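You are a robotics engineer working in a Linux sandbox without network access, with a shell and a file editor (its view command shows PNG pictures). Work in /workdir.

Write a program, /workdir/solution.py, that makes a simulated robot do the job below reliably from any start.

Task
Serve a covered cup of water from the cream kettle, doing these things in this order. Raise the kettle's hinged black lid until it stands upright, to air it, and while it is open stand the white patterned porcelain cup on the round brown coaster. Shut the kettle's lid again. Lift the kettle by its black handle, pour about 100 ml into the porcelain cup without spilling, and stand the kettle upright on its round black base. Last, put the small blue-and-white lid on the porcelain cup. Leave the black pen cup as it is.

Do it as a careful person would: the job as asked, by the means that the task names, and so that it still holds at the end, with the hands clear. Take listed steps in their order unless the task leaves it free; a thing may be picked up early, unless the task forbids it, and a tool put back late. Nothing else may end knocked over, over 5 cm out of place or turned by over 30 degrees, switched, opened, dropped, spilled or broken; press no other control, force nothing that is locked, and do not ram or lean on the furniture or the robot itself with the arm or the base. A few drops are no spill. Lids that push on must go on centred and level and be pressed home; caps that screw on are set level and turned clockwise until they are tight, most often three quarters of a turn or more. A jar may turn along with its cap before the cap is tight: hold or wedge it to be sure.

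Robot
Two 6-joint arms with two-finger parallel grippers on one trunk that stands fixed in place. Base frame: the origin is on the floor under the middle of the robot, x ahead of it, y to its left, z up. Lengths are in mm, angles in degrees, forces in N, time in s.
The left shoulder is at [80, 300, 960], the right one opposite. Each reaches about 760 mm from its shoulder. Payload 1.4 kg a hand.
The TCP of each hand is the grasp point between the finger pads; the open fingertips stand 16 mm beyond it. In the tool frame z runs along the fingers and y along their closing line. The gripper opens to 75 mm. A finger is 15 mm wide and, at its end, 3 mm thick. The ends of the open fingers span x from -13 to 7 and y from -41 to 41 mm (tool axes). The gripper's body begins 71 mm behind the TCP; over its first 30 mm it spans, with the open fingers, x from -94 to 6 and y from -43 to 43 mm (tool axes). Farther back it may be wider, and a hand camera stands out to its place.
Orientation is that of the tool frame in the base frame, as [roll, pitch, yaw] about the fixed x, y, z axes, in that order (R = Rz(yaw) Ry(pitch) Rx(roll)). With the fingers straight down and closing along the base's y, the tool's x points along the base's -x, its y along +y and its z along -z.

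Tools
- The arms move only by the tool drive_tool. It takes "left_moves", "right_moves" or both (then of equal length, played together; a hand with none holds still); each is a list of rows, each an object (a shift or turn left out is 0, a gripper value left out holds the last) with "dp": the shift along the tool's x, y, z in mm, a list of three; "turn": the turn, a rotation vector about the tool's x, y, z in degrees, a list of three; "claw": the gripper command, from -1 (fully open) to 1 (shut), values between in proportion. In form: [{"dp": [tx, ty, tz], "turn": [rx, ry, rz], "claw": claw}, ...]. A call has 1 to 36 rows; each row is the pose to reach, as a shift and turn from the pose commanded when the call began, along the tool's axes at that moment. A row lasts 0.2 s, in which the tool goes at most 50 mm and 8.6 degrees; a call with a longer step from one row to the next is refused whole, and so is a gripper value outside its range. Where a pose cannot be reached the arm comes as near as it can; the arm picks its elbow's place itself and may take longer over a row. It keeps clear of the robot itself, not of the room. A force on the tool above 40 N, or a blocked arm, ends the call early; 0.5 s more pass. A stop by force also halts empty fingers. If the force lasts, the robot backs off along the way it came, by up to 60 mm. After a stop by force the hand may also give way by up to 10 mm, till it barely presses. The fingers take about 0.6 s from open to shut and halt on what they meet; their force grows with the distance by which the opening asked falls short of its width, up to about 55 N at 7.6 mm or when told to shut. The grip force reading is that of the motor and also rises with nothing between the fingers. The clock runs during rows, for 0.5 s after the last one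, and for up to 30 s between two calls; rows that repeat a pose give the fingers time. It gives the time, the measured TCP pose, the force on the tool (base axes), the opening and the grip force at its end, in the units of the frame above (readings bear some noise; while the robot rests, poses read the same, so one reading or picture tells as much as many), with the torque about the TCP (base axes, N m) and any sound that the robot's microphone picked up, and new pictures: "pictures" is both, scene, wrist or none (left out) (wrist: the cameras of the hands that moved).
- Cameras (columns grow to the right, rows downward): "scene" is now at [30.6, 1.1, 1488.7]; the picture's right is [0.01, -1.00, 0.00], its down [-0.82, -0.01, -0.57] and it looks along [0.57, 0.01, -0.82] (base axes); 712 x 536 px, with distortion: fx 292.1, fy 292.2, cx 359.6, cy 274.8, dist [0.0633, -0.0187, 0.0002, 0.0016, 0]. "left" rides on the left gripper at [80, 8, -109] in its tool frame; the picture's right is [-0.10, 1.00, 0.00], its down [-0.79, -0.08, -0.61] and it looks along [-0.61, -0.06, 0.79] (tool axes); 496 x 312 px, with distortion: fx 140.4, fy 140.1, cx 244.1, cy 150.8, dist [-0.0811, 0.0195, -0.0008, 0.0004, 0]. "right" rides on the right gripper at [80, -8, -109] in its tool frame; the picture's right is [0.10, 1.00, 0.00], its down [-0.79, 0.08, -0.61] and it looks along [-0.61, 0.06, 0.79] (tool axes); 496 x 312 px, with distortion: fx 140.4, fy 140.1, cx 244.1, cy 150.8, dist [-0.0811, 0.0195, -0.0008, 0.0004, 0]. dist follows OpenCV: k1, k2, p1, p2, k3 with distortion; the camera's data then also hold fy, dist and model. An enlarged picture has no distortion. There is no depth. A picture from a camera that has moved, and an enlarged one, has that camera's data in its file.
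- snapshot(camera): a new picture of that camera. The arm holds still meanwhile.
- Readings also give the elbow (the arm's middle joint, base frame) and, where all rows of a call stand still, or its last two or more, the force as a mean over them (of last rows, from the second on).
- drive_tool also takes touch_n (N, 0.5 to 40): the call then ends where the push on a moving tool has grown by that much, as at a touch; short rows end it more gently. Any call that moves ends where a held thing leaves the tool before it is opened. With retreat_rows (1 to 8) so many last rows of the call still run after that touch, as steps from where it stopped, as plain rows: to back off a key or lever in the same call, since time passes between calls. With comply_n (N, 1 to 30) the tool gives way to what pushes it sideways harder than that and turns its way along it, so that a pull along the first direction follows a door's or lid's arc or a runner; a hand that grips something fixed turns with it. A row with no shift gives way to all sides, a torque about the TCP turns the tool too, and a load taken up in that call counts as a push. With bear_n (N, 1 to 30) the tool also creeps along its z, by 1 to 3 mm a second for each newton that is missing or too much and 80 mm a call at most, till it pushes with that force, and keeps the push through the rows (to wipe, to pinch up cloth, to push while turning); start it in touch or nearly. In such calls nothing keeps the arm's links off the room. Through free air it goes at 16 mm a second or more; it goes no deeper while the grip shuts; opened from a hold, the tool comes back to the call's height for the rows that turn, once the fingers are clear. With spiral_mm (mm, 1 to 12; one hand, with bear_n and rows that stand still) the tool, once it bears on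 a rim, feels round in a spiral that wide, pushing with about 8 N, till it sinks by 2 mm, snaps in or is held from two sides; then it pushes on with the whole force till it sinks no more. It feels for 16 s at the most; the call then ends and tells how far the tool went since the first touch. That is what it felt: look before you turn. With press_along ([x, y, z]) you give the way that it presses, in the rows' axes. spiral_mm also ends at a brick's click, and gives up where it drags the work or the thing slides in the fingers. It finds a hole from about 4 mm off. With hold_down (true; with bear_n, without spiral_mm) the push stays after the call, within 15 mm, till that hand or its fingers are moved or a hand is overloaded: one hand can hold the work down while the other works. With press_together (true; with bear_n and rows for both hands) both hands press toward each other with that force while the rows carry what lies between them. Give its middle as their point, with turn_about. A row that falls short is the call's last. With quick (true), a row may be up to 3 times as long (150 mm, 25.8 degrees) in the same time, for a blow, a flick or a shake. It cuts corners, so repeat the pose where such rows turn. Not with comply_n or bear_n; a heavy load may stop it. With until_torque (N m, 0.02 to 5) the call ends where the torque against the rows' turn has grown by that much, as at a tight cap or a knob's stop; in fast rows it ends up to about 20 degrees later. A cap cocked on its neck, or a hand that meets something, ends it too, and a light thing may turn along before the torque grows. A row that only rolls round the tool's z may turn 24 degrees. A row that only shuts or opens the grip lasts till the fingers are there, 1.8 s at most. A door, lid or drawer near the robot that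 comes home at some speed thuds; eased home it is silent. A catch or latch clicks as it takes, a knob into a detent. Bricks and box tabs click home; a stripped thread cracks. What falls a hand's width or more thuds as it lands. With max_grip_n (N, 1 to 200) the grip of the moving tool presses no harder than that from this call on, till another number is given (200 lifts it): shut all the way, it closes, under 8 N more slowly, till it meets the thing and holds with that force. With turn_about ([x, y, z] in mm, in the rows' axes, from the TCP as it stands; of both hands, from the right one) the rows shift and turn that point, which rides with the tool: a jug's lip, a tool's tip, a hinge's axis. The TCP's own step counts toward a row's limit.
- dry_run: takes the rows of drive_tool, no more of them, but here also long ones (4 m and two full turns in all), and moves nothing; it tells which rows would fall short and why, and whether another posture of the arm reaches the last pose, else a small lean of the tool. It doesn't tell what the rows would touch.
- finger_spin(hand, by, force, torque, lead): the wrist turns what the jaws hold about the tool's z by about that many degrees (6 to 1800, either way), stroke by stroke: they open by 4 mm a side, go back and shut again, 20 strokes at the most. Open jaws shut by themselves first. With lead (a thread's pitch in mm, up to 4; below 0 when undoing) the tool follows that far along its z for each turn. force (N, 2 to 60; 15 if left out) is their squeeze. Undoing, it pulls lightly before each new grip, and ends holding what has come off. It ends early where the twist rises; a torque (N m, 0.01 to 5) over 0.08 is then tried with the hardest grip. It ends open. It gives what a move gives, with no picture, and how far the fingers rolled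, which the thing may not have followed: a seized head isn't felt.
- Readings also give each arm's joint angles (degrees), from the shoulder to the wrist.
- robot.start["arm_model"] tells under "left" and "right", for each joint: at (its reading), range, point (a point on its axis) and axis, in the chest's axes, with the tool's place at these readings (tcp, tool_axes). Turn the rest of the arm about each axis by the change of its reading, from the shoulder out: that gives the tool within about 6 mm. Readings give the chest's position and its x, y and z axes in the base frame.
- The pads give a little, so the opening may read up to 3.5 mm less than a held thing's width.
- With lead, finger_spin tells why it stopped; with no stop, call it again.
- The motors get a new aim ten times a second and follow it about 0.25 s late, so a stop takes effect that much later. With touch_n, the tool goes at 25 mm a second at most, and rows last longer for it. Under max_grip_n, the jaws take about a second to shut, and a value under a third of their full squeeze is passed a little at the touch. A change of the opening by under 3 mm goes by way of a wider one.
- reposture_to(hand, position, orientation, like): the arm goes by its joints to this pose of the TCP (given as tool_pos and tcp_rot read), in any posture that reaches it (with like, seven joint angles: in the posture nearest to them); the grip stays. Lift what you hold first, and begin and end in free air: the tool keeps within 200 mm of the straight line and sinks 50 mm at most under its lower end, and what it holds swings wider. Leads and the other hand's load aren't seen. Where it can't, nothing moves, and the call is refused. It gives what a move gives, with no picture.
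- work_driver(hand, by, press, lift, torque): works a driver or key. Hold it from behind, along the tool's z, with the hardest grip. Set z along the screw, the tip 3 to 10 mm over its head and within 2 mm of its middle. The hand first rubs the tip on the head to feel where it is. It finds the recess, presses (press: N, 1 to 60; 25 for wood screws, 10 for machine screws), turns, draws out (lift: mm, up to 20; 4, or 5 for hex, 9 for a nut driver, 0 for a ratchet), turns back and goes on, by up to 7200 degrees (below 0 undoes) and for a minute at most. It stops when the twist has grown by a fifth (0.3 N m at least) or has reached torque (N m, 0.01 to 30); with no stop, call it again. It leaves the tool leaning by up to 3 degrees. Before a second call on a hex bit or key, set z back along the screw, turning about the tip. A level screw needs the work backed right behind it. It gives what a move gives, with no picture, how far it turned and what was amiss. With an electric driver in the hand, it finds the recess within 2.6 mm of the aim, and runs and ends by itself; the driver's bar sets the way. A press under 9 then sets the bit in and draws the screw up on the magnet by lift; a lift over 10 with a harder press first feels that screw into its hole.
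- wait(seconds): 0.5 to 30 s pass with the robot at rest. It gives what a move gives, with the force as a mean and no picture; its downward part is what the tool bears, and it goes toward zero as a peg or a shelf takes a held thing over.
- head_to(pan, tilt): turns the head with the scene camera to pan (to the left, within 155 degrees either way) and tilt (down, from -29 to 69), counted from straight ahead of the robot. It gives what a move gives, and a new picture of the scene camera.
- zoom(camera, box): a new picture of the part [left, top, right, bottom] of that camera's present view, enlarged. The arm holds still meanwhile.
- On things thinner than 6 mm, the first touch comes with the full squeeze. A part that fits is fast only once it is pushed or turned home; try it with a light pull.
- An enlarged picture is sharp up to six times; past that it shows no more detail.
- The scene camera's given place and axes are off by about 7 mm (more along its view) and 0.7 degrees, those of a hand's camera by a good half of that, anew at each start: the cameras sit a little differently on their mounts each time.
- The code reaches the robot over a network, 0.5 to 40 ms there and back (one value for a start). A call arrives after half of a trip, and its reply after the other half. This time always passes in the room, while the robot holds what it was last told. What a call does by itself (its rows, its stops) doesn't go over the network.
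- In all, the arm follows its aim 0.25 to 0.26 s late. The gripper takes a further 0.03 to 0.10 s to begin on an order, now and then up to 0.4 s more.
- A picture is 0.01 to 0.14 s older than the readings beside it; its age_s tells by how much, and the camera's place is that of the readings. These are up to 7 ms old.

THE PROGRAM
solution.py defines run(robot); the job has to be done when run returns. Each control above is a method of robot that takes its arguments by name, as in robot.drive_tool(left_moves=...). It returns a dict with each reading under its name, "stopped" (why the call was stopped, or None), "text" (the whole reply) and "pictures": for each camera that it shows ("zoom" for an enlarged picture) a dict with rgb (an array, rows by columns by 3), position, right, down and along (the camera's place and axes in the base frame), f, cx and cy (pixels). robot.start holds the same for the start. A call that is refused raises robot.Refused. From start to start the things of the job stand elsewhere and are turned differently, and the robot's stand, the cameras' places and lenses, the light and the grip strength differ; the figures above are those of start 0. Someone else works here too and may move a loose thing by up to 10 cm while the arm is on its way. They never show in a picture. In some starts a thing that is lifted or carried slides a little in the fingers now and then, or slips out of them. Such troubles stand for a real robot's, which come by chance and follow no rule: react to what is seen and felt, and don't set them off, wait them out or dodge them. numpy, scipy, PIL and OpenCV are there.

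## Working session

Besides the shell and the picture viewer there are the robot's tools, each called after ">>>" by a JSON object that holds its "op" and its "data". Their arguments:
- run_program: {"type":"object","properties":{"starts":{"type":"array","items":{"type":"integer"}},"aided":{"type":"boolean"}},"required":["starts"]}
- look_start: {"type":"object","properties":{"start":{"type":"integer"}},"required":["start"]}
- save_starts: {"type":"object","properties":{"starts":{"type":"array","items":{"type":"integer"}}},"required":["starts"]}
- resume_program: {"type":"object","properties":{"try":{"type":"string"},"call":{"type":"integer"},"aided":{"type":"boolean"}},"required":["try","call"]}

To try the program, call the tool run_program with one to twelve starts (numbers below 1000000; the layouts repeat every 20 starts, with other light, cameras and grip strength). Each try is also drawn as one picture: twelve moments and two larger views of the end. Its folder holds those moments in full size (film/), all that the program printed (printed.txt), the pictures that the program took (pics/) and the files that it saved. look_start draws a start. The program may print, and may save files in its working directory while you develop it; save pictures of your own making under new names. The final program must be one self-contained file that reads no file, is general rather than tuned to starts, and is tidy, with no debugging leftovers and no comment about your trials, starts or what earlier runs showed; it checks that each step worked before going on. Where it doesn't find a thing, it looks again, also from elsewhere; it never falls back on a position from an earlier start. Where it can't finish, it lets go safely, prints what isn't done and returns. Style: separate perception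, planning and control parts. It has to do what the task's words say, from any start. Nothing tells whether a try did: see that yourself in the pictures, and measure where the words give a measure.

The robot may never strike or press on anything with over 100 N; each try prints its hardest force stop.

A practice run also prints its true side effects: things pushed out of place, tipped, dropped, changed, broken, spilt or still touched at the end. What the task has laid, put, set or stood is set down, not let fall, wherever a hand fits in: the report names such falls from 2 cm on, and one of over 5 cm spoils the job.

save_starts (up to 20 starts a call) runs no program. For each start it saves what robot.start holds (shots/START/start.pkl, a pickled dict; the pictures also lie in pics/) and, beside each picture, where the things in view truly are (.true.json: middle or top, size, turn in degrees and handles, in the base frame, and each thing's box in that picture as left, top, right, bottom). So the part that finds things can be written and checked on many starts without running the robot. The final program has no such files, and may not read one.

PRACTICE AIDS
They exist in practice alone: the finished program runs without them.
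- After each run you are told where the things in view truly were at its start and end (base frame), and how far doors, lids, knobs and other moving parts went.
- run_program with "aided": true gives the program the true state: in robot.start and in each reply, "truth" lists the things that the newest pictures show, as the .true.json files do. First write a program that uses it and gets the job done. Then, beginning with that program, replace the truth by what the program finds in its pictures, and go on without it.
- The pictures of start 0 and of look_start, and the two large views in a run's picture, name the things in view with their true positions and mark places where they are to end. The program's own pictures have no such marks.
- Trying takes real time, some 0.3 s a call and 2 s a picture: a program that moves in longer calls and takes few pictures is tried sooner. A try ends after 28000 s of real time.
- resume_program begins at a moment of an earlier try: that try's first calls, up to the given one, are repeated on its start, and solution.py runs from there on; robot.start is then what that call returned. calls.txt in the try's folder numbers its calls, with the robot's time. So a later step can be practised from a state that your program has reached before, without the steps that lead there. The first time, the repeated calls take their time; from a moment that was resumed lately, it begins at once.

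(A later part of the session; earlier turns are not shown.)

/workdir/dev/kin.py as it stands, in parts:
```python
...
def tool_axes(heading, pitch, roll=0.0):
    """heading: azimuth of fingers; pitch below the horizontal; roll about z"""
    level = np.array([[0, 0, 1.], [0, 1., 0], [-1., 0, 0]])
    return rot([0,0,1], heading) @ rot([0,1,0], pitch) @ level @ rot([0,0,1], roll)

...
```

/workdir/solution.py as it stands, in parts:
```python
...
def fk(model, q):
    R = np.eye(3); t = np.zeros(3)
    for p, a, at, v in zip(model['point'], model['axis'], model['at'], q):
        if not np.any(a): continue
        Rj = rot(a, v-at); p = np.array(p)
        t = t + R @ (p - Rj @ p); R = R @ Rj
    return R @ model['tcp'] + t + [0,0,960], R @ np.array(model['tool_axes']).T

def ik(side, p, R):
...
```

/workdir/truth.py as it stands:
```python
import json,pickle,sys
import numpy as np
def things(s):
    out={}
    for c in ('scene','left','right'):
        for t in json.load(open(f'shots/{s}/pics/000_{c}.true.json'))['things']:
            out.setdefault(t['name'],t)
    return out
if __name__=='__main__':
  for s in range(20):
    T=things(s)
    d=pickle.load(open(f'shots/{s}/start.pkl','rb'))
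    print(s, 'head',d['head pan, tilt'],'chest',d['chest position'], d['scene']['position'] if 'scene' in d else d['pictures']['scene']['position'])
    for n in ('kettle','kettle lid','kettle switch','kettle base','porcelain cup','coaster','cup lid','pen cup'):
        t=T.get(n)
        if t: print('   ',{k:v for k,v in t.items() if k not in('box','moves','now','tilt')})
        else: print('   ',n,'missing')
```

>>> {"op": "run_program", "data": {"starts": [0], "aided": true}}

```text
start 0: the program ran to its end; ended at 14 s after 14 calls; force stops 0; side effects: none; picture: runs/003_start0/film.png
truly, at the start (base frame, mm): kettle lid middle [711.0, 67.0, 979.0], turned to -0.0 degrees (shut 0.0, open 82.0); porcelain cup middle [737.0, -275.0, 823.0], turned -134.0 degrees; coaster middle [529.0, -86.0, 784.0], turned 170.0 degrees; kettle middle [710.0, 39.0, 878.0], turned -90.0 degrees; kettle base top [800.0, -110.0, 797.0], turned 90.0 degrees; cup lid middle [564.0, -292.0, 796.0], turned 179.0 degrees; pen cup middle [615.0, -435.0, 836.0], turned -90.0 degrees; receipt pad middle [548.0, 513.0, 798.0], turned -98.0 degrees; envelope middle [550.0, 511.0, 794.0], turned -105.0 degrees; envelope middle [551.0, 509.0, 790.0], turned -110.0 degrees; notebook middle [615.0, -485.0, 783.0], turned -90.0 degrees; kettle switch middle [613.0, 15.0, 802.0], turned to -0.0 degrees (shut 0.0, open 14.0); paper stack middle [684.0, 515.0, 784.0], turned -93.0 degrees; tissue roll middle [705.0, 562.0, 839.0], turned -90.0 degrees; brass windmill middle [735.0, -550.0, 921.0], turned -125.0 degrees; windmill rotor middle [722.0, -541.0, 1011.0], turned to 0.0 degrees (shut 0.0, open 360.0)
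truly, at the end (base frame, mm): kettle lid middle [711.0, 67.0, 979.0], turned to -0.0 degrees (shut 0.0, open 82.0); porcelain cup middle [737.0, -275.0, 823.0], turned -134.0 degrees; coaster middle [529.0, -86.0, 784.0], turned 170.0 degrees; kettle middle [710.0, 39.0, 878.0], turned -90.0 degrees; cup lid middle [564.0, -292.0, 796.0], turned 179.0 degrees; receipt pad middle [548.0, 513.0, 798.0], turned -98.0 degrees; envelope middle [550.0, 511.0, 794.0], turned -105.0 degrees; envelope middle [551.0, 509.0, 790.0], turned -110.0 degrees; kettle switch middle [613.0, 15.0, 802.0], turned to -0.0 degrees (shut 0.0, open 14.0)
truly, parts that move: kettle lid turns from 0 (shut) to 82 (open) degrees: -0 at the start, -0 to -0 on the way, -0 at the end; kettle switch turns from 0 (shut) to 14 (open) degrees: -0 at the start, -0 to -0 on the way, -0 at the end; windmill rotor turns from 0 (shut) to 360 (open) degrees: 0 at the start, 0 to 0 on the way, 0 at the end
left None err [0.9 2.3 1.2] [ 0.3 -0.1  0.3] [-27.3, -18.8, 0.0, 117.3, 54.0, 77.1, -24.0] [1.6, 0.5, 0.8] 75.0
right None err [ 1.  -1.9  4.8] [-0.  -0.6 -0.5] [20.3, -16.0, 0.0, 123.5, -17.9, 50.8, -0.3] [-0.6, -1.0, 2.4] 75.0
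right None err [-2.5  1.2 -0.8] [0.1 0.2 0. ] [16.8, -12.0, 0.0, 125.2, -23.4, 26.9, -49.6] [-3.4, -0.9, -1.2] 75.0
right None err [-2.5  1.2 -0.5] [ 0.2 -0.  -0. ] [16.8, -12.0, 0.0, 125.2, -23.5, 26.8, -49.8] [-2.5, 0.0, -0.4] 0.0
right None err [-2.8  1.6 -1.7] [-0.4  0.1  0. ] [12.2, 0.2, 0.0, 112.6, -21.8, 22.2, 39.1] [-4.3, 0.6, -1.0] 75.0
t: 14.4
left_tool_pos: [300.7, 402.0, 1000.8]
left_tcp_rot: [179.7, 30.0, -179.9]
left_contact_force: [2.5, 0.7, 0.8]
left_torque: [0.04, -0.03, 0.02]
left_width: 75.0
left_finger_force: 0.1
left_joint angles: [-27.3, -18.8, 0.0, 117.4, 54.1, 77.1, -24.0]
left_elbow: [1.9, 270.0, 1210.0]
right_tool_pos: [397.2, -58.4, 1148.3]
right_tcp_rot: [90.6, 50.0, 170.5]
right_contact_force: [-4.3, 0.6, -1.0]
right_torque: [0.0, -0.02, -0.03]
right_width: 75.0
right_finger_force: 0.1
right_joint angles: [12.2, 0.2, 0.0, 112.6, -21.8, 22.2, 39.1]
right_elbow: [81.0, -295.0, 1224.0]
right joints allow a turn about the tool's z of: [70.0, -150.0]
chest position: [0.1, 0.1, 960.0]
chest axes: [[1.0, 0.0, 0.0], [0.0, 1.0, 0.0], [0.0, 0.0, 1.0]]
head pan, tilt: [-10.0, 45.0]
```

```bash
cd /workdir; cat > dev/mont.py <<'E'
import sys,glob
from PIL import Image, ImageDraw
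def mont(fs,out='pics/m.png',cols=3,w=560):
    ims=[Image.open(f).convert('RGB') for f in fs]
    ims=[i.resize((w,int(i.height*w/i.width)),Image.LANCZOS) for i in ims]
    h=max(i.height for i in ims); rows=(len(ims)+cols-1)//cols
    W=Image.new('RGB',(cols*w,rows*h))
    for k,(i,f) in enumerate(zip(ims,fs)):
        ImageDraw.Draw(i).text((3,3),f.split('/')[-1],fill=(0,255,0))
        W.paste(i,((k%cols)*w,(k//cols)*h))
    W.save(out)
if __name__=='__main__':
    cols=int(sys.argv[1]); w=int(sys.argv[2]); mont(sys.argv[3:],cols=cols,w=w)
E
ls runs/003_start0/pics/*.png; python3 dev/mont.py 3 600 runs/003_start0/pics/0*zoom.png
```

```text
runs/003_start0/pics/000_left.png
runs/003_start0/pics/000_right.png
runs/003_start0/pics/000_scene.png
runs/003_start0/pics/004_scene.png
runs/003_start0/pics/005_zoom.png
runs/003_start0/pics/007_zoom.png
runs/003_start0/pics/009_zoom.png
runs/003_start0/pics/010_right.png
runs/003_start0/pics/011_zoom.png
runs/003_start0/pics/014_zoom.png
runs/003_start0/pics/015_right.png
runs/003_start0/pics/016_zoom.png
```

View /workdir/pics/m.png

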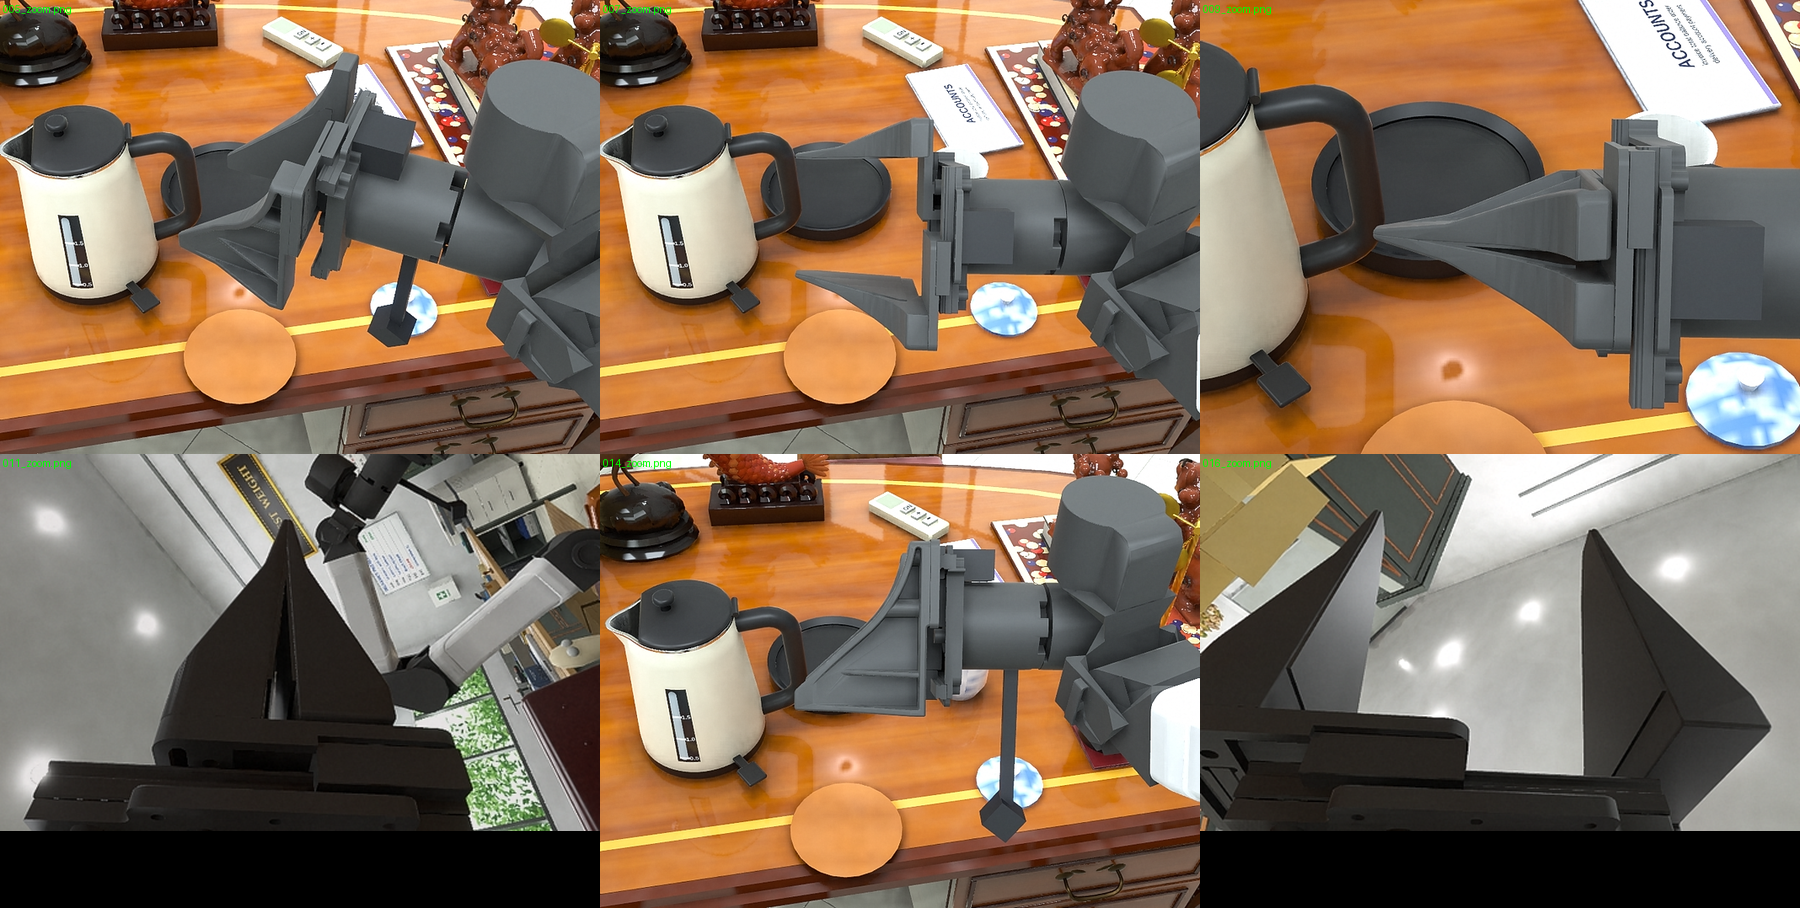

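```bash
cd /workdir; cat > dev/cam.py <<'E'
import json,cv2,numpy as np
def load(f):
    p=json.load(open(f[:-4]+'.json'))
    for k in ('position','right','down','along','dist'):
        if k in p: p[k]=np.array(p[k],float)
    p['rgb']=cv2.imread(f)[:,:,::-1].copy()
    return p
def proj(p,X):
    d=np.array(X,float)-p['position']
    x,y,z=d@p['right'],d@p['down'],d@p['along']
    x=x/z;y=y/z
    k=p.get('dist',np.zeros(5)); r=x*x+y*y; g=1+k[0]*r+k[1]*r*r
    xd=x*g+2*k[2]*x*y+k[3]*(r+2*x*x); yd=y*g+k[2]*(r+2*y*y)+2*k[3]*x*y
    return np.stack([p['cx']+p['f']*xd,p['cy']+p.get('fy',p['f'])*yd],-1)
def ray(p,u,v):
    d=p['along']+(u-p['cx'])/p['f']*p['right']+(v-p['cy'])/p['f']*p['down']
    return d/np.linalg.norm(d)
def line(im,p,X,c,s=1):
    cv2.polylines(im,[np.int32(((proj(p,X)+.5)*s-.5)*16)],False,c,1,cv2.LINE_AA,4)
E
cat > /tmp/a.py <<'E'
import sys; sys.path.insert(0,'dev')
from cam import *; from kin import *
out=[]
p=load('runs/003_start0/pics/014_zoom.png'); im=cv2.resize(p['rgb'],None,fx=2,fy=2,interpolation=cv2.INTER_CUBIC)
T=np.array([397.2,-58.4,1148.3]);R=Rot.from_euler('xyz',[90.6,50,170.5],degrees=True).as_matrix()
y=-39 if (p['position']-T)@R[:,1]<0 else 39
for x in range(-100,21,20): line(im,p,[T+R@[x,y,z] for z in (-100,20)],(0,255,0) if x else (255,0,0),2)
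for z in range(-100,21,20): line(im,p,[T+R@[x,y,z] for x in (-100,20)],(0,255,0) if z else (255,0,0),2)
out.append(im[150:750,380:1100])
p=load('runs/003_start0/pics/009_zoom.png'); im=cv2.resize(p['rgb'],None,fx=1.2,fy=1.2,interpolation=cv2.INTER_CUBIC)
T=np.array([397.5,-58.8,1149.5]);R=tool_axes(80,0,-50)
for y in range(-40,41,10): line(im,p,[T+R@[0,y,z] for z in (-100,20)],(0,255,0) if y else (255,0,0),1.2)
for z in range(-100,21,20): line(im,p,[T+R@[0,y,z] for y in (-40,40)],(0,255,0) if z else (255,0,0),1.2)
out.append(im[20:620,130:850])
cv2.imwrite('pics/m.png',np.hstack(out)[:,:,::-1])
E
python3 /tmp/a.py
```

```text
(no output)
```

View /workdir/pics/m.png

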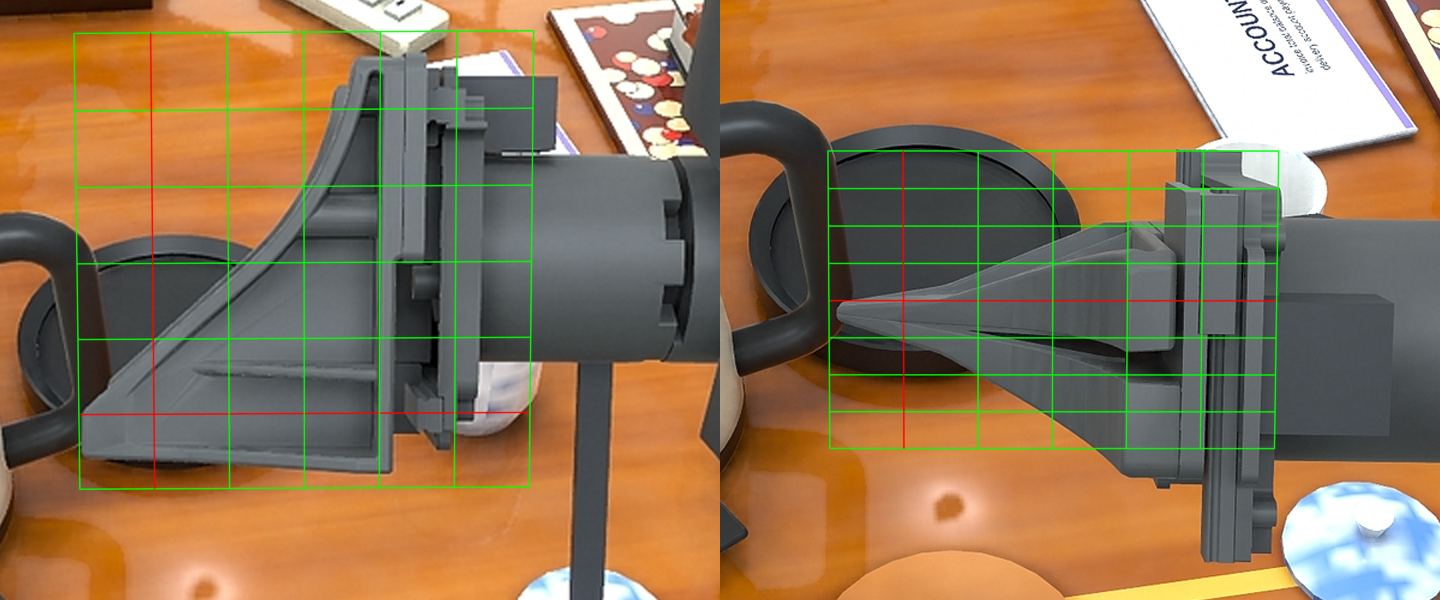

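```bash
cd /workdir; cat > /tmp/a.py <<'E'
import sys; sys.path.insert(0,'dev')
from cam import *; from kin import *
from scipy.optimize import least_squares
from scipy.ndimage import map_coordinates, gaussian_filter
D='runs/002_start0/pics/'
P={k:load(D+'00%d_zoom.png'%i) for k,i in dict(kettle=3,klid=4,cup=5,coaster=6,lid=7,base=8).items()}
th=np.linspace(0,2*np.pi,120,endpoint=False)
def circ(c,r,z,t=th): return np.stack([c[0]+r*np.cos(t),c[1]+r*np.sin(t),np.full_like(t,z)],1)
def adj(p,e):
    q=dict(p); R=Rot.from_rotvec(e[3:],degrees=True).as_matrix(); q['position']=p['position']+e[:3]
    for k in('right','down','along'): q[k]=R@p[k]
    return q
def edges(p,X,w):
    uv=proj(p,X); t=np.roll(uv,-1,0)-np.roll(uv,1,0); n=np.stack([t[:,1],-t[:,0]],1); n/=np.linalg.norm(n,axis=1)[:,None]
    s=np.arange(-w,w+.1,.5); pts=uv[:,None]+s[None,:,None]*n[:,None]
    g=0
    for c in range(3):
        im=gaussian_filter(p['rgb'][:,:,c].astype(float),1)
        g=g+np.gradient(map_coordinates(im,[pts[...,1],pts[...,0]],order=1),axis=1)**2
    k=g.argmax(1); return pts[np.arange(len(k)),k],n
M=[('coaster',(529,-86),63.3,788),('cup',(737,-275),37.3,865),('lid',(564,-292),40,786),('base',(800,-110),89,803)]
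e=np.zeros(6); x=np.r_[e,63.3,37.3,40,89,786,803]
def mods(x): return [(P[n],circ(c,x[6+i],[788,865,x[10],x[11]][i])) for i,(n,c,r,z) in enumerate(M)]
for w in (25,15,8,4,3):
    E=[edges(adj(p,x[:6]),X,w) for p,X in mods(x)]
    def res(x):
        r=[((proj(adj(p,x[:6]),X)-a)*n).sum(1) for (p,X),(a,n) in zip(mods(x),E)]
        return np.r_[np.concatenate(r),x[:3]/2,x[3:6]/.2,(x[6:9]-[63.3,37.3,40])*3,(x[10]-786)]
    x=least_squares(res,x,loss='cauchy',f_scale=max(w/4,.7)).x; print(np.round(x,2))
np.save('/tmp/e002.npy',x[:6])
out=[]
for p,X in mods(x):
    im=p['rgb'].copy(); line(im,adj(p,x[:6]),X,(0,255,0)); out.append(im[90:450,150:570])
cv2.imwrite('pics/m.png',np.hstack(out)[:,:,::-1])
E
python3 /tmp/a.py
```

```text
[ 4.0300e+00 -9.0000e-01 -1.4630e+01  1.5000e-01 -4.0000e-01  2.7000e-01
  6.3800e+01  3.6830e+01  3.9430e+01  9.0050e+01  7.8352e+02  8.0214e+02]
[ 8.8300e+00 -2.3900e+00 -7.6400e+00  2.3000e-01  1.2000e-01  3.7000e-01
  6.3860e+01  3.7690e+01  3.9840e+01  9.0590e+01  7.8404e+02  8.0243e+02]
[ 1.0030e+01 -2.7900e+00 -6.5800e+00  2.5000e-01  2.3000e-01  3.9000e-01
  6.3820e+01  3.7810e+01  3.9820e+01  9.0480e+01  7.8405e+02  8.0205e+02]
[ 1.0220e+01 -3.0700e+00 -6.2000e+00  2.7000e-01  2.5000e-01  3.9000e-01
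  6.3820e+01  3.7870e+01  3.9800e+01  9.0450e+01  7.8400e+02  8.0197e+02]
[ 1.0380e+01 -3.2800e+00 -6.0900e+00  2.8000e-01  2.6000e-01  3.9000e-01
  6.3820e+01  3.7900e+01  3.9800e+01  9.0440e+01  7.8397e+02  8.0192e+02]
```

View /workdir/pics/m.png

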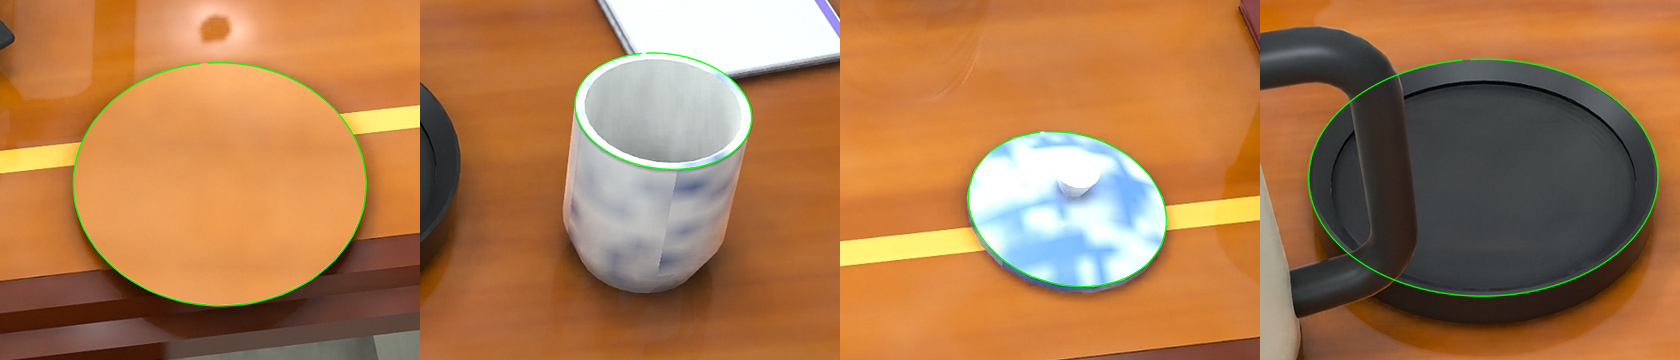

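```bash
cd /workdir; cat >> dev/cam.py <<'E'
from scipy.spatial.transform import Rotation as Rot
TH=np.linspace(0,2*np.pi,121)
def circ(c,r,z,t=TH): return np.stack([c[0]+r*np.cos(t),c[1]+r*np.sin(t),np.full_like(t,z)],1)
def adj(p,e):
    q=dict(p); R=Rot.from_rotvec(e[3:],degrees=True).as_matrix(); q['position']=p['position']+e[:3]
    for k in('right','down','along'): q[k]=R@p[k]
    return q
E
cat > /tmp/a.py <<'E'
import sys; sys.path.insert(0,'dev')
from cam import *
e=np.load('/tmp/e002.npy')
p=adj(load('runs/002_start0/pics/003_zoom.png'),e)
s=3
im=cv2.resize(p['rgb'],None,fx=s,fy=s,interpolation=cv2.INTER_CUBIC)
for y in range(-80,161,10): line(im,p,[[710,y,z] for z in (800,1020)],(0,200,0) if y%50 else (255,0,0),s)
for z in range(800,1021,10): line(im,p,[[710,y,z] for y in (-80,160)],(0,200,0) if z%50 else (255,0,0),s)
for r,z in ((76,780),(78,793),(60,975),(59,980)): line(im,p,circ((710,65),r,z),(0,100,255),s)
cv2.imwrite('pics/m.png',im[270:1480,450:1620,::-1])
E
python3 /tmp/a.py
```

```text
(no output)
```

View /workdir/pics/m.png

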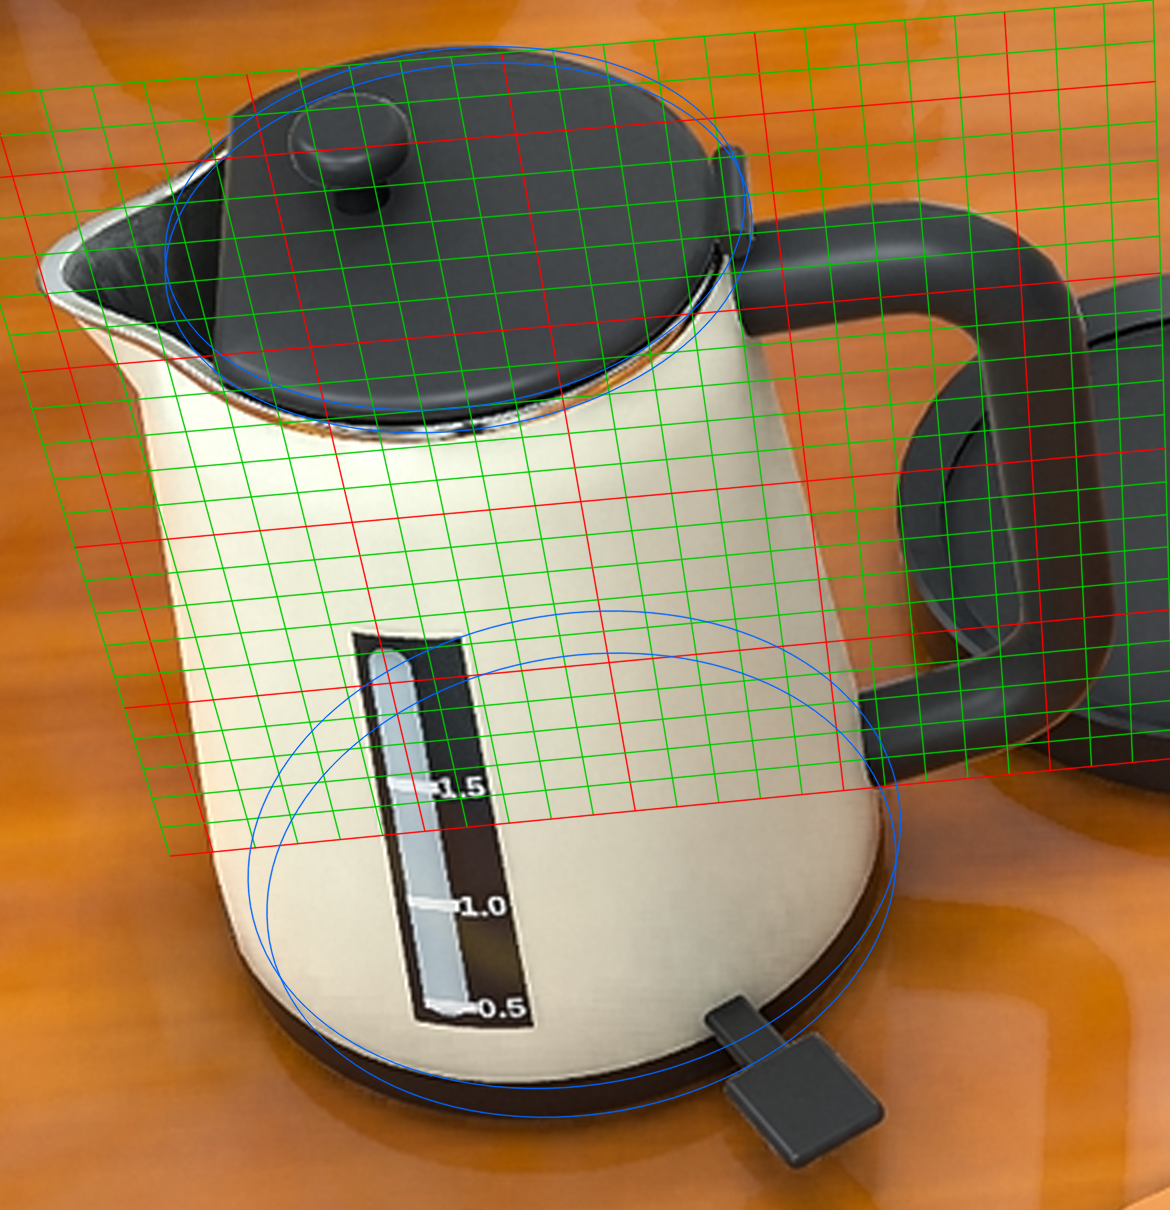

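```bash
cd /workdir
cat > dev/mot.py <<'E'
def pose(r,s): return np.array(r[s+'_tool_pos']), Rot.from_euler('xyz',r[s+'_tcp_rot'],degrees=True).as_matrix()
def rv(R): return Rot.from_matrix(R).as_rotvec(degrees=True)
def rm(v): return Rot.from_rotvec(v,degrees=True).as_matrix()
class Arm:
    def __init__(s,robot,side):
        s.robot=robot; s.side=side; s.r=robot.start; s.p,s.R=pose(s.r,side)
    def path(s,poses,step=30,turn=6,claw=None,hold=1,**kw):
        pts=[]; p0,R0=s.p,s.R
        for p,R in poses:
            p=np.array(p,float); w=rv(R@R0.T); n=int(np.ceil(max(np.linalg.norm(p-p0)/step,np.linalg.norm(w)/turn,1e-3)))
            pts+=[(p0+(p-p0)*i/n,rm(w*i/n)@R0) for i in range(1,n+1)]; p0,R0=p,R
        pts+=[pts[-1]]*hold
        while pts:
            part,pts=pts[:36],pts[36:]
            rows=[{'dp':list(s.R.T@(p-s.p)),'turn':list(rv(s.R.T@R))} for p,R in part]
            if claw is not None:
                for w in rows: w['claw']=claw
            s.r=r=s.robot.drive_tool(**{s.side+'_moves':rows},**kw); s.p,s.R=part[-1]
            pm,Rm=pose(r,s.side)
            print(r['t'],s.side,r['stopped'],'pos',pm,'err',np.round(pm-s.p,1),np.round(rv(Rm@s.R.T),1),'F',r[s.side+'_contact_force'],r[s.side+'_torque'],'w',r[s.side+'_width'],r[s.side+'_finger_force'])
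            if r['stopped']:
                print(r['text'].split('\nt:')[0][:400]); s.p,s.R=pm,Rm; break
        return r
    def go(s,p,R=None,**kw): return s.path([(p,s.R if R is None else R)],**kw)
    def grip(s,w,**kw): return s.go(s.p,claw=1-2*w/75,**kw)
    def settle(s,p,R,n=3,**kw):
        for _ in range(n):
            pm,Rm=pose(s.r,s.side)
            if np.linalg.norm(pm-p)<1.5: break
            s.go(s.p+p-pm,R@Rm.T@s.R,**kw)
    def to(s,p,R,**kw):
        s.go(p,R,**kw); s.settle(np.array(p,float),R)
def proj(p,X):
    d=np.array(X,float)-p['position']
    x,y,z=d@p['right'],d@p['down'],d@p['along']
    x/=z;y/=z
    k=p.get('dist',np.zeros(5)); r=x*x+y*y; g=1+k[0]*r+k[1]*r*r
    return p['cx']+p['f']*x*g,p['cy']+p['f']*y*g
def zoom(robot,cam,pic,X,h):
    u,v=proj(pic,X)
    return robot.zoom(camera=cam,box=[int(u-h*1.33),int(v-h),int(u+h*1.33),int(v+h)])
def tr(r,*names):
    for t in r.get('truth',[]):
        if t['name'] in names: print('   ',{k:v for k,v in t.items() if k not in('moves','shut_open','axis','size')})
E
cat > dev/mk.sh <<'E'
#!/bin/bash
cd /workdir; (sed -n '1,/^if __name__/p' dev/kin.py | head -n -1; cat dev/mot.py; cat) > solution.py
E
chmod +x dev/mk.sh; dev/mk.sh <<'E'
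def run(robot):
    A=Arm(robot,'right'); L=Arm(robot,'left')
    R=tool_axes(0,45)
    A.go([500,-200,950],R)
    A.go([620,-180,900],R)
    for ax in range(3):
        for d in (2,2,2,-2,-2,-2,-2,-2,2,2,2):
            A.go(A.p+np.eye(3)[ax]*d,hold=0)
        print()
    A.go([620,-180,820],R,claw=1)
    A.go([620,-180,770],R,step=3,touch_n=4)
    A.go(A.p)
    A.go(A.p+[0,0,10])
    A.go(A.p+[0,0,30])
    A.go([620,-180,770],R,step=5,touch_n=10)
    A.go(A.p)
    A.go(A.p+[0,0,30])
    A.go([620,-180,770],R,step=3)
    A.go(A.p+[0,0,50])
E
```

```text
(no output)
```

>>> {"op": "run_program", "data": {"starts": [0], "aided": true}}

```text
start 0: the program ran to its end; ended at 45 s after 45 calls; force stops 0; side effects: none; picture: runs/004_start0/film.png
truly, at the start (base frame, mm): kettle lid middle [711.0, 67.0, 979.0], turned to -0.0 degrees (shut 0.0, open 82.0); porcelain cup middle [737.0, -275.0, 823.0], turned -134.0 degrees; coaster middle [529.0, -86.0, 784.0], turned 170.0 degrees; kettle middle [710.0, 39.0, 878.0], turned -90.0 degrees; kettle base top [800.0, -110.0, 797.0], turned 90.0 degrees; cup lid middle [564.0, -292.0, 796.0], turned 179.0 degrees; pen cup middle [615.0, -435.0, 836.0], turned -90.0 degrees; receipt pad middle [548.0, 513.0, 798.0], turned -98.0 degrees; envelope middle [550.0, 511.0, 794.0], turned -105.0 degrees; envelope middle [551.0, 509.0, 790.0], turned -110.0 degrees; notebook middle [615.0, -485.0, 783.0], turned -90.0 degrees; kettle switch middle [613.0, 15.0, 802.0], turned to -0.0 degrees (shut 0.0, open 14.0); paper stack middle [684.0, 515.0, 784.0], turned -93.0 degrees; tissue roll middle [705.0, 562.0, 839.0], turned -90.0 degrees; brass windmill middle [735.0, -550.0, 921.0], turned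 -125.0 degrees; windmill rotor middle [722.0, -541.0, 1011.0], turned to 0.0 degrees (shut 0.0, open 360.0)
truly, at the end (base frame, mm): kettle lid middle [711.0, 67.0, 979.0], turned to -0.0 degrees (shut 0.0, open 82.0); porcelain cup middle [737.0, -275.0, 823.0], turned -134.0 degrees; coaster middle [529.0, -86.0, 784.0], turned 170.0 degrees; kettle middle [710.0, 39.0, 878.0], turned -90.0 degrees; kettle base top [800.0, -110.0, 797.0], turned 90.0 degrees; cup lid middle [564.0, -292.0, 796.0], turned 179.0 degrees; kettle switch middle [613.0, 15.0, 802.0], turned to -0.0 degrees (shut 0.0, open 14.0); kettle base middle [800.0, -110.0, 791.0], turned -90.0 degrees; pen cup middle [615.0, -435.0, 836.0], turned -90.0 degrees; receipt pad middle [548.0, 513.0, 798.0], turned -98.0 degrees; envelope middle [550.0, 511.0, 794.0], turned -105.0 degrees; envelope middle [551.0, 509.0, 790.0], turned -110.0 degrees; notebook middle [615.0, -485.0, 783.0], turned -90.0 degrees; paper stack middle [684.0, 515.0, 784.0], turned -93.0 degrees; envelope middle [955.0, -349.0, 786.0], turned 7.0 degrees; envelope middle [957.0, -348.0, 782.0], turned 7.0 degrees
truly, parts that move: kettle lid turns from 0 (shut) to 82 (open) degrees: -0 at the start, -0 to -0 on the way, -0 at the end; kettle switch turns from 0 (shut) to 14 (open) degrees: -0 at the start, -0 to -0 on the way, -0 at the end; windmill rotor turns from 0 (shut) to 360 (open) degrees: 0 at the start, 0 to 0 on the way, 0 at the end
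0.2] [ 0.2 -0.2  0.1] F [-2.5, -0.8, -1.5] [-0.01, -0.04, 0.06] w 75.0 0.1

29.0 right None pos [ 622.  -180.4  828.3] err [ 2.  -0.4  8.3] [ 0.3 -0.7 -0. ] F [1.4, -0.6, 1.7] [-0.01, 0.05, -0.03] w 0.0 42.3
29.9 right stopped in row 2 (right hand): the force on the tool changed by as much as was asked; the commanded pose now lies on the row's line, as far along as the tool got pos [ 619.8 -181.3  825.3] err [-0.2 -1.3 55.3] [ 0.1  0.2 -0.1] F [6.3, 2.9, -1.3] [0.06, 0.09, -0.03] w 0.0 42.4
t: 29.9
left_tool_pos: [396.8, 300.5, 884.7]
left_tcp_rot: [-179.4, 0.0, -179.9]
left_contact_force: [0.4, 0.3, -0.3]
left_torque: [-0.01, -0.01, 0.0]
left_width: 75.0
left_finger_force: 0.0
left_joint angles: [-0.4, 26.7, 0.0, 93.4, 59.9, 89.4, -0.3]
left_elbow: [198.9, 301.1, 1196.0]
right_tool_pos: [619.8, -181.3, 825.3]
right_tcp_rot: [179.9, 44.8, 179.8]
right_contact_force: [6.3, 2.9, -1.3]

30.8 right None pos [ 620.3 -180.5  825.3] err [0.5 0.8 0. ] [ 0.1 -0.2  0.1] F [2.0, 0.2, -0.5] [0.02, -0.03, -0.01] w 0.0 42.3
31.7 right None pos [ 615.6 -181.9  823.9] err [ -4.2  -0.6 -11.4] [-0.2  1.1  0.1] F [1.9, -0.7, -2.6] [0.01, -0.05, 0.0] w 0.0 42.6
32.6 right None pos [ 617.9 -180.6  857.7] err [-1.9  0.7 -7.6] [-0.1  0.4  0.1] F [0.4, -0.4, -2.2] [0.01, -0.08, 0.0] w 0.0 42.1
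37.5 right stopped in row 21 (right hand): the force on the tool changed by as much as was asked; the commanded pose now lies on the row's line, as far along as the tool got pos [ 625.5 -177.8  793. ] err [ 5.5  2.2 23. ] [ 0.4 -1.6 -0.1] F [-0.6, 0.9, 0.6] [-0.03, 0.06, 0.0] w 0.0 42.4
t: 37.5
left_tool_pos: [396.8, 300.5, 884.7]
left_tcp_rot: [-179.4, 0.0, -179.9]
left_contact_force: [0.9, 0.0, 0.4]
left_torque: [-0.04, -0.01, -0.03]
left_width: 75.0
left_finger_force: 0.0
left_joint angles: [-0.4, 26.7, 0.0, 93.4, 59.9, 89.4, -0.3]
left_elbow: [198.9, 301.1, 1196.0]
right_tool_pos: [625.5, -177.8, 793.0]
right_tcp_rot: [179.4, 46.6, 179.5]
right_contact_force: [-0.6, 0.9, 0.6]
38.4 right None pos [ 625.5 -177.8  793. ] err [0. 0. 0.] [0. 0. 0.] F [-0.3, 0.0, 0.0] [-0.01, 0.01, 0.01] w 0.0 41.8
39.3 right None pos [ 620.3 -179.1  808. ] err [ -5.2  -1.3 -15. ] [-0.3  1.5  0. ] F [4.4, 1.2, -3.2] [-0.05, 0.03, 0.01] w 0.0 42.3
43.6 right None pos [ 625.9 -178.   791.6] err [ 5.9  2.  21.6] [ 0.5 -1.8 -0.1] F [-7.3, -2.3, 6.8] [0.05, -0.02, 0.02] w 0.0 42.2
44.8 right None pos [ 613.3 -181.1  803.1] err [ -6.7  -1.1 -16.9] [-0.4  1.8 -0. ] F [0.2, 0.8, -2.4] [0.03, -0.06, -0.02] w 0.0 42.5
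```

```bash
cd /workdir; cat $(ls -d runs/* | tail -1)/printed.txt | cut -c1-170 | sed 's/right None//' | head -37
```

```text
2.4  pos [ 500.1 -199.8  946.8] err [ 0.1  0.2 -3.2] [-0.3  0.6  0. ] F [3.8, 0.6, 0.8] [-0.01, 0.08, 0.08] w 75.0 0.1
4.1  pos [ 618.5 -177.6  904.6] err [-1.5  2.4  4.6] [ 0.2 -0.8 -0.5] F [-7.1, -1.4, -0.3] [0.0, -0.06, -0.02] w 75.0 0.0
4.8  pos [ 621.1 -177.8  903.8] err [-0.9  2.2  3.8] [ 0.2 -0.8 -0.5] F [-10.6, -2.1, -1.0] [0.02, -0.1, -0.04] w 75.0 0.0
5.5  pos [ 622.9 -177.5  904.2] err [-1.1  2.5  4.2] [ 0.2 -0.8 -0.5] F [-8.1, -1.5, -0.9] [0.02, -0.1, -0.04] w 75.0 0.1
6.2  pos [ 625.1 -177.   903.4] err [-0.9  3.   3.4] [ 0.2 -0.8 -0.5] F [-6.1, -0.3, -0.4] [0.07, -0.07, -0.09] w 75.0 0.0
6.9  pos [ 625.2 -177.8  903.6] err [1.2 2.2 3.6] [ 0.2 -0.8 -0.5] F [-1.0, -1.1, 0.0] [0.02, -0.03, 0.0] w 75.0 0.0
7.7  pos [ 624.1 -178.3  902.1] err [2.1 1.7 2.1] [ 0.2 -0.5 -0.3] F [7.6, 3.9, 0.2] [0.03, -0.07, -0.12] w 75.0 0.1
8.4  pos [ 620.3 -178.6  896.2] err [ 0.3  1.4 -3.8] [ 0.1  0.2 -0.1] F [4.0, 1.1, -0.1] [0.02, 0.03, -0.02] w 75.0 0.0
9.1  pos [ 617.7 -179.3  892.9] err [-0.3  0.7 -7.1] [-0.1  0.8 -0.2] F [9.4, 3.5, 0.6] [0.0, 0.03, -0.07] w 75.0 0.1
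9.9  pos [ 615.2 -179.   892.2] err [-0.8  1.  -7.8] [-0.1  0.9 -0.1] F [6.9, 2.5, -0.2] [-0.01, 0.04, -0.04] w 75.0 0.1
10.6  pos [ 615.7 -179.7  892.2] err [-2.3  0.3 -7.8] [-0.1  0.9 -0.1] F [3.1, 0.3, -0.5] [0.04, 0.03, -0.05] w 75.0 0.1
11.3  pos [ 615.9 -180.1  892.1] err [-4.1 -0.1 -7.9] [-0.1  0.9 -0.1] F [-1.9, -0.2, -1.7] [0.02, 0.02, -0.02] w 75.0 0.0
12.0  pos [ 620.1 -179.3  898.3] err [-1.9  0.7 -1.7] [ 0.1  0.1 -0.2] F [-8.4, -1.6, -2.1] [0.0, -0.06, -0.07] w 75.0 0.1

12.7  pos [ 620.8 -176.5  900.1] err [-1.2  1.5  0.1] [ 0.2 -0.2  0.1] F [-1.6, -1.2, 0.4] [0.01, -0.01, 0.0] w 75.0 0.1
13.4  pos [ 621.2 -176.2  901. ] err [-0.8 -0.2  1. ] [ 0.2 -0.2  0. ] F [-6.1, -2.0, -1.8] [-0.02, -0.04, -0.02] w 75.0 0.1
14.1  pos [ 621.5 -175.9  901.9] err [-0.5 -1.9  1.9] [ 0.2 -0.3  0.1] F [-4.4, -2.3, -1.3] [0.04, 0.0, 0.02] w 75.0 0.2
14.8  pos [ 621.8 -176.6  902.2] err [-0.2 -0.6  2.2] [ 0.2 -0.3  0. ] F [-5.8, -1.2, -0.8] [0.03, -0.06, -0.02] w 75.0 0.0
15.6  pos [ 622.2 -178.3  901.8] err [ 0.2 -0.3  1.8] [ 0.2 -0.3 -0.1] F [-2.2, -1.3, 1.1] [-0.04, 0.04, -0.07] w 75.0 0.1
16.3  pos [ 622.2 -178.4  902. ] err [0.2 1.6 2. ] [ 0.2 -0.3 -0.2] F [-1.2, 0.3, 0.7] [0.05, 0.03, -0.03] w 75.0 0.1
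17.0  pos [ 622.1 -179.4  902.1] err [0.1 2.6 2.1] [ 0.2 -0.3 -0.1] F [0.7, 0.2, 0.3] [0.01, -0.03, -0.04] w 75.0 0.0
17.7  pos [ 622.7 -181.5  901.6] err [0.7 2.5 1.6] [ 0.2 -0.3 -0.2] F [-2.2, -0.8, -0.2] [0.0, 0.0, -0.07] w 75.0 0.1
18.4  pos [ 622.6 -181.2  901.7] err [0.6 0.8 1.7] [ 0.2 -0.3 -0.2] F [-0.5, -0.8, 0.7] [0.0, 0.03, -0.04] w 75.0 0.1
19.1  pos [ 622.3 -179.3  902.1] err [0.3 0.7 2.1] [ 0.2 -0.3  0. ] F [3.4, 0.5, 0.1] [-0.01, 0.08, 0.03] w 75.0 0.0
19.8  pos [ 622.1 -178.5  901.9] err [ 0.1 -0.5  1.9] [ 0.2 -0.3  0. ] F [-3.7, -1.4, -0.6] [0.0, -0.01, 0.02] w 75.0 0.0

20.5  pos [ 622.1 -178.8  902.1] err [ 0.1 -0.8  0.1] [ 0.2 -0.3  0. ] F [-1.5, -0.7, -0.1] [0.03, -0.01, -0.03] w 75.0 0.0
21.2  pos [ 621.4 -178.9  901.5] err [-0.6 -0.9 -2.5] [ 0.1 -0.   0. ] F [-5.6, -0.8, -0.7] [0.02, -0.04, 0.02] w 75.0 0.0
22.0  pos [ 621.  -178.9  901.8] err [-1.  -0.9 -4.2] [0.1 0.1 0. ] F [-2.6, -0.7, -1.5] [0.02, -0.05, 0.03] w 75.0 0.1
22.7  pos [ 621.1 -178.9  901.7] err [-0.9 -0.9 -2.3] [0.1 0.1 0. ] F [-3.8, -1.8, -0.6] [0.01, -0.01, 0.01] w 75.0 0.0
23.4  pos [ 621.  -178.8  901.7] err [-1.  -0.8 -0.3] [0.1 0.1 0.1] F [0.4, -0.2, 0.1] [0.04, 0.06, 0.03] w 75.0 0.1
24.1  pos [ 621.2 -178.8  901.6] err [-0.8 -0.8  1.6] [ 0.1 -0.   0. ] F [-0.8, -0.9, 0.7] [0.01, 0.05, 0.04] w 75.0 0.1
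24.8  pos [ 621.8 -178.7  902.1] err [-0.2 -0.7  4.1] [ 0.2 -0.2  0.1] F [-1.0, -0.8, 1.3] [-0.02, 0.02, 0.05] w 75.0 0.0
25.5  pos [ 623.  -178.5  902.5] err [ 1.  -0.5  6.5] [ 0.3 -0.5  0.1] F [0.5, 0.4, 1.1] [0.01, 0.03, 0.01] w 75.0 0.1
26.2  pos [ 622.9 -178.1  902.6] err [ 0.9 -0.1  4.6] [ 0.3 -0.5  0.1] F [-0.7, 0.2, 0.3] [-0.01, 0.02, 0.02] w 75.0 0.1
26.9  pos [ 622.9 -178.2  902.7] err [ 0.9 -0.2  2.7] [ 0.3 -0.5  0.1] F [2.7, 0.0, 0.8] [0.02, -0.04, -0.01] w 75.0 0.0
27.7  pos [ 622.1 -178.6  902.2] err [ 0.1 -0.6  0.2] [ 0.2 -0.2  0.1] F [-2.5, -0.8, -1.5] [-0.01, -0.04, 0.06] w 75.0 0.1
```

```bash
cd /workdir; dev/mk.sh <<'E'
import pickle
def run(robot):
    rng=np.random.default_rng(int(robot.start['pictures']['scene']['position'][0]*10))
    log=[]
    for side,sg in (('right',-1),('left',1)):
        A=Arm(robot,side); m=robot.start['arm_model'][side]
        R=tool_axes(0,40); p=np.array([450.,300*sg,1100])
        r=robot.reposture_to(hand=side,position=list(p),orientation=list(Rot.from_matrix(R).as_euler('xyz',degrees=True)))
        A.p,A.R=p,R; A.r=r
        log.append((side,A.p,A.R,r[side+'_joint angles'],pose(r,side),0))
        for k in range(10):
            while True:
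                p=np.array([rng.uniform(400,720),sg*rng.uniform(50,350),rng.uniform(1080,1150)]); R=tool_axes(rng.uniform(-35,35),rng.uniform(0,40),rng.uniform(-40,40))
                if ik(side,p,R)[1]>8: break
            r=A.go(p,R); log.append((side,A.p,A.R,r[side+'_joint angles'],pose(r,side),30))
            for j in range(4):
                q=ik(side,A.p,A.R)[0]; dq=rng.choice([-1,1],6)*rng.uniform(1,5,6)
                q=q+dq
                if q[2]<22: q[2]=22
                p,R=fk(m,np.insert(q,2,0)); st=rng.choice([4,10,30])
                if p[2]<1040: continue
                r=A.go(p,R,step=st,turn=st/5,hold=int(rng.integers(0,3))); log.append((side,A.p,A.R,r[side+'_joint angles'],pose(r,side),st))
        A.go([300,400*sg,1050],tool_axes(0,60))
    pickle.dump((robot.start['arm_model'],log),open('fric.pkl','wb'))
E
sed -i "s/^            print(r\['t'\],s.side/            if VERB: print(r['t'],s.side/" dev/mot.py solution.py; sed -i '1i VERB=True' dev/mot.py; echo 'VERB=False' >> solution.py
```

```text
(no output)
```

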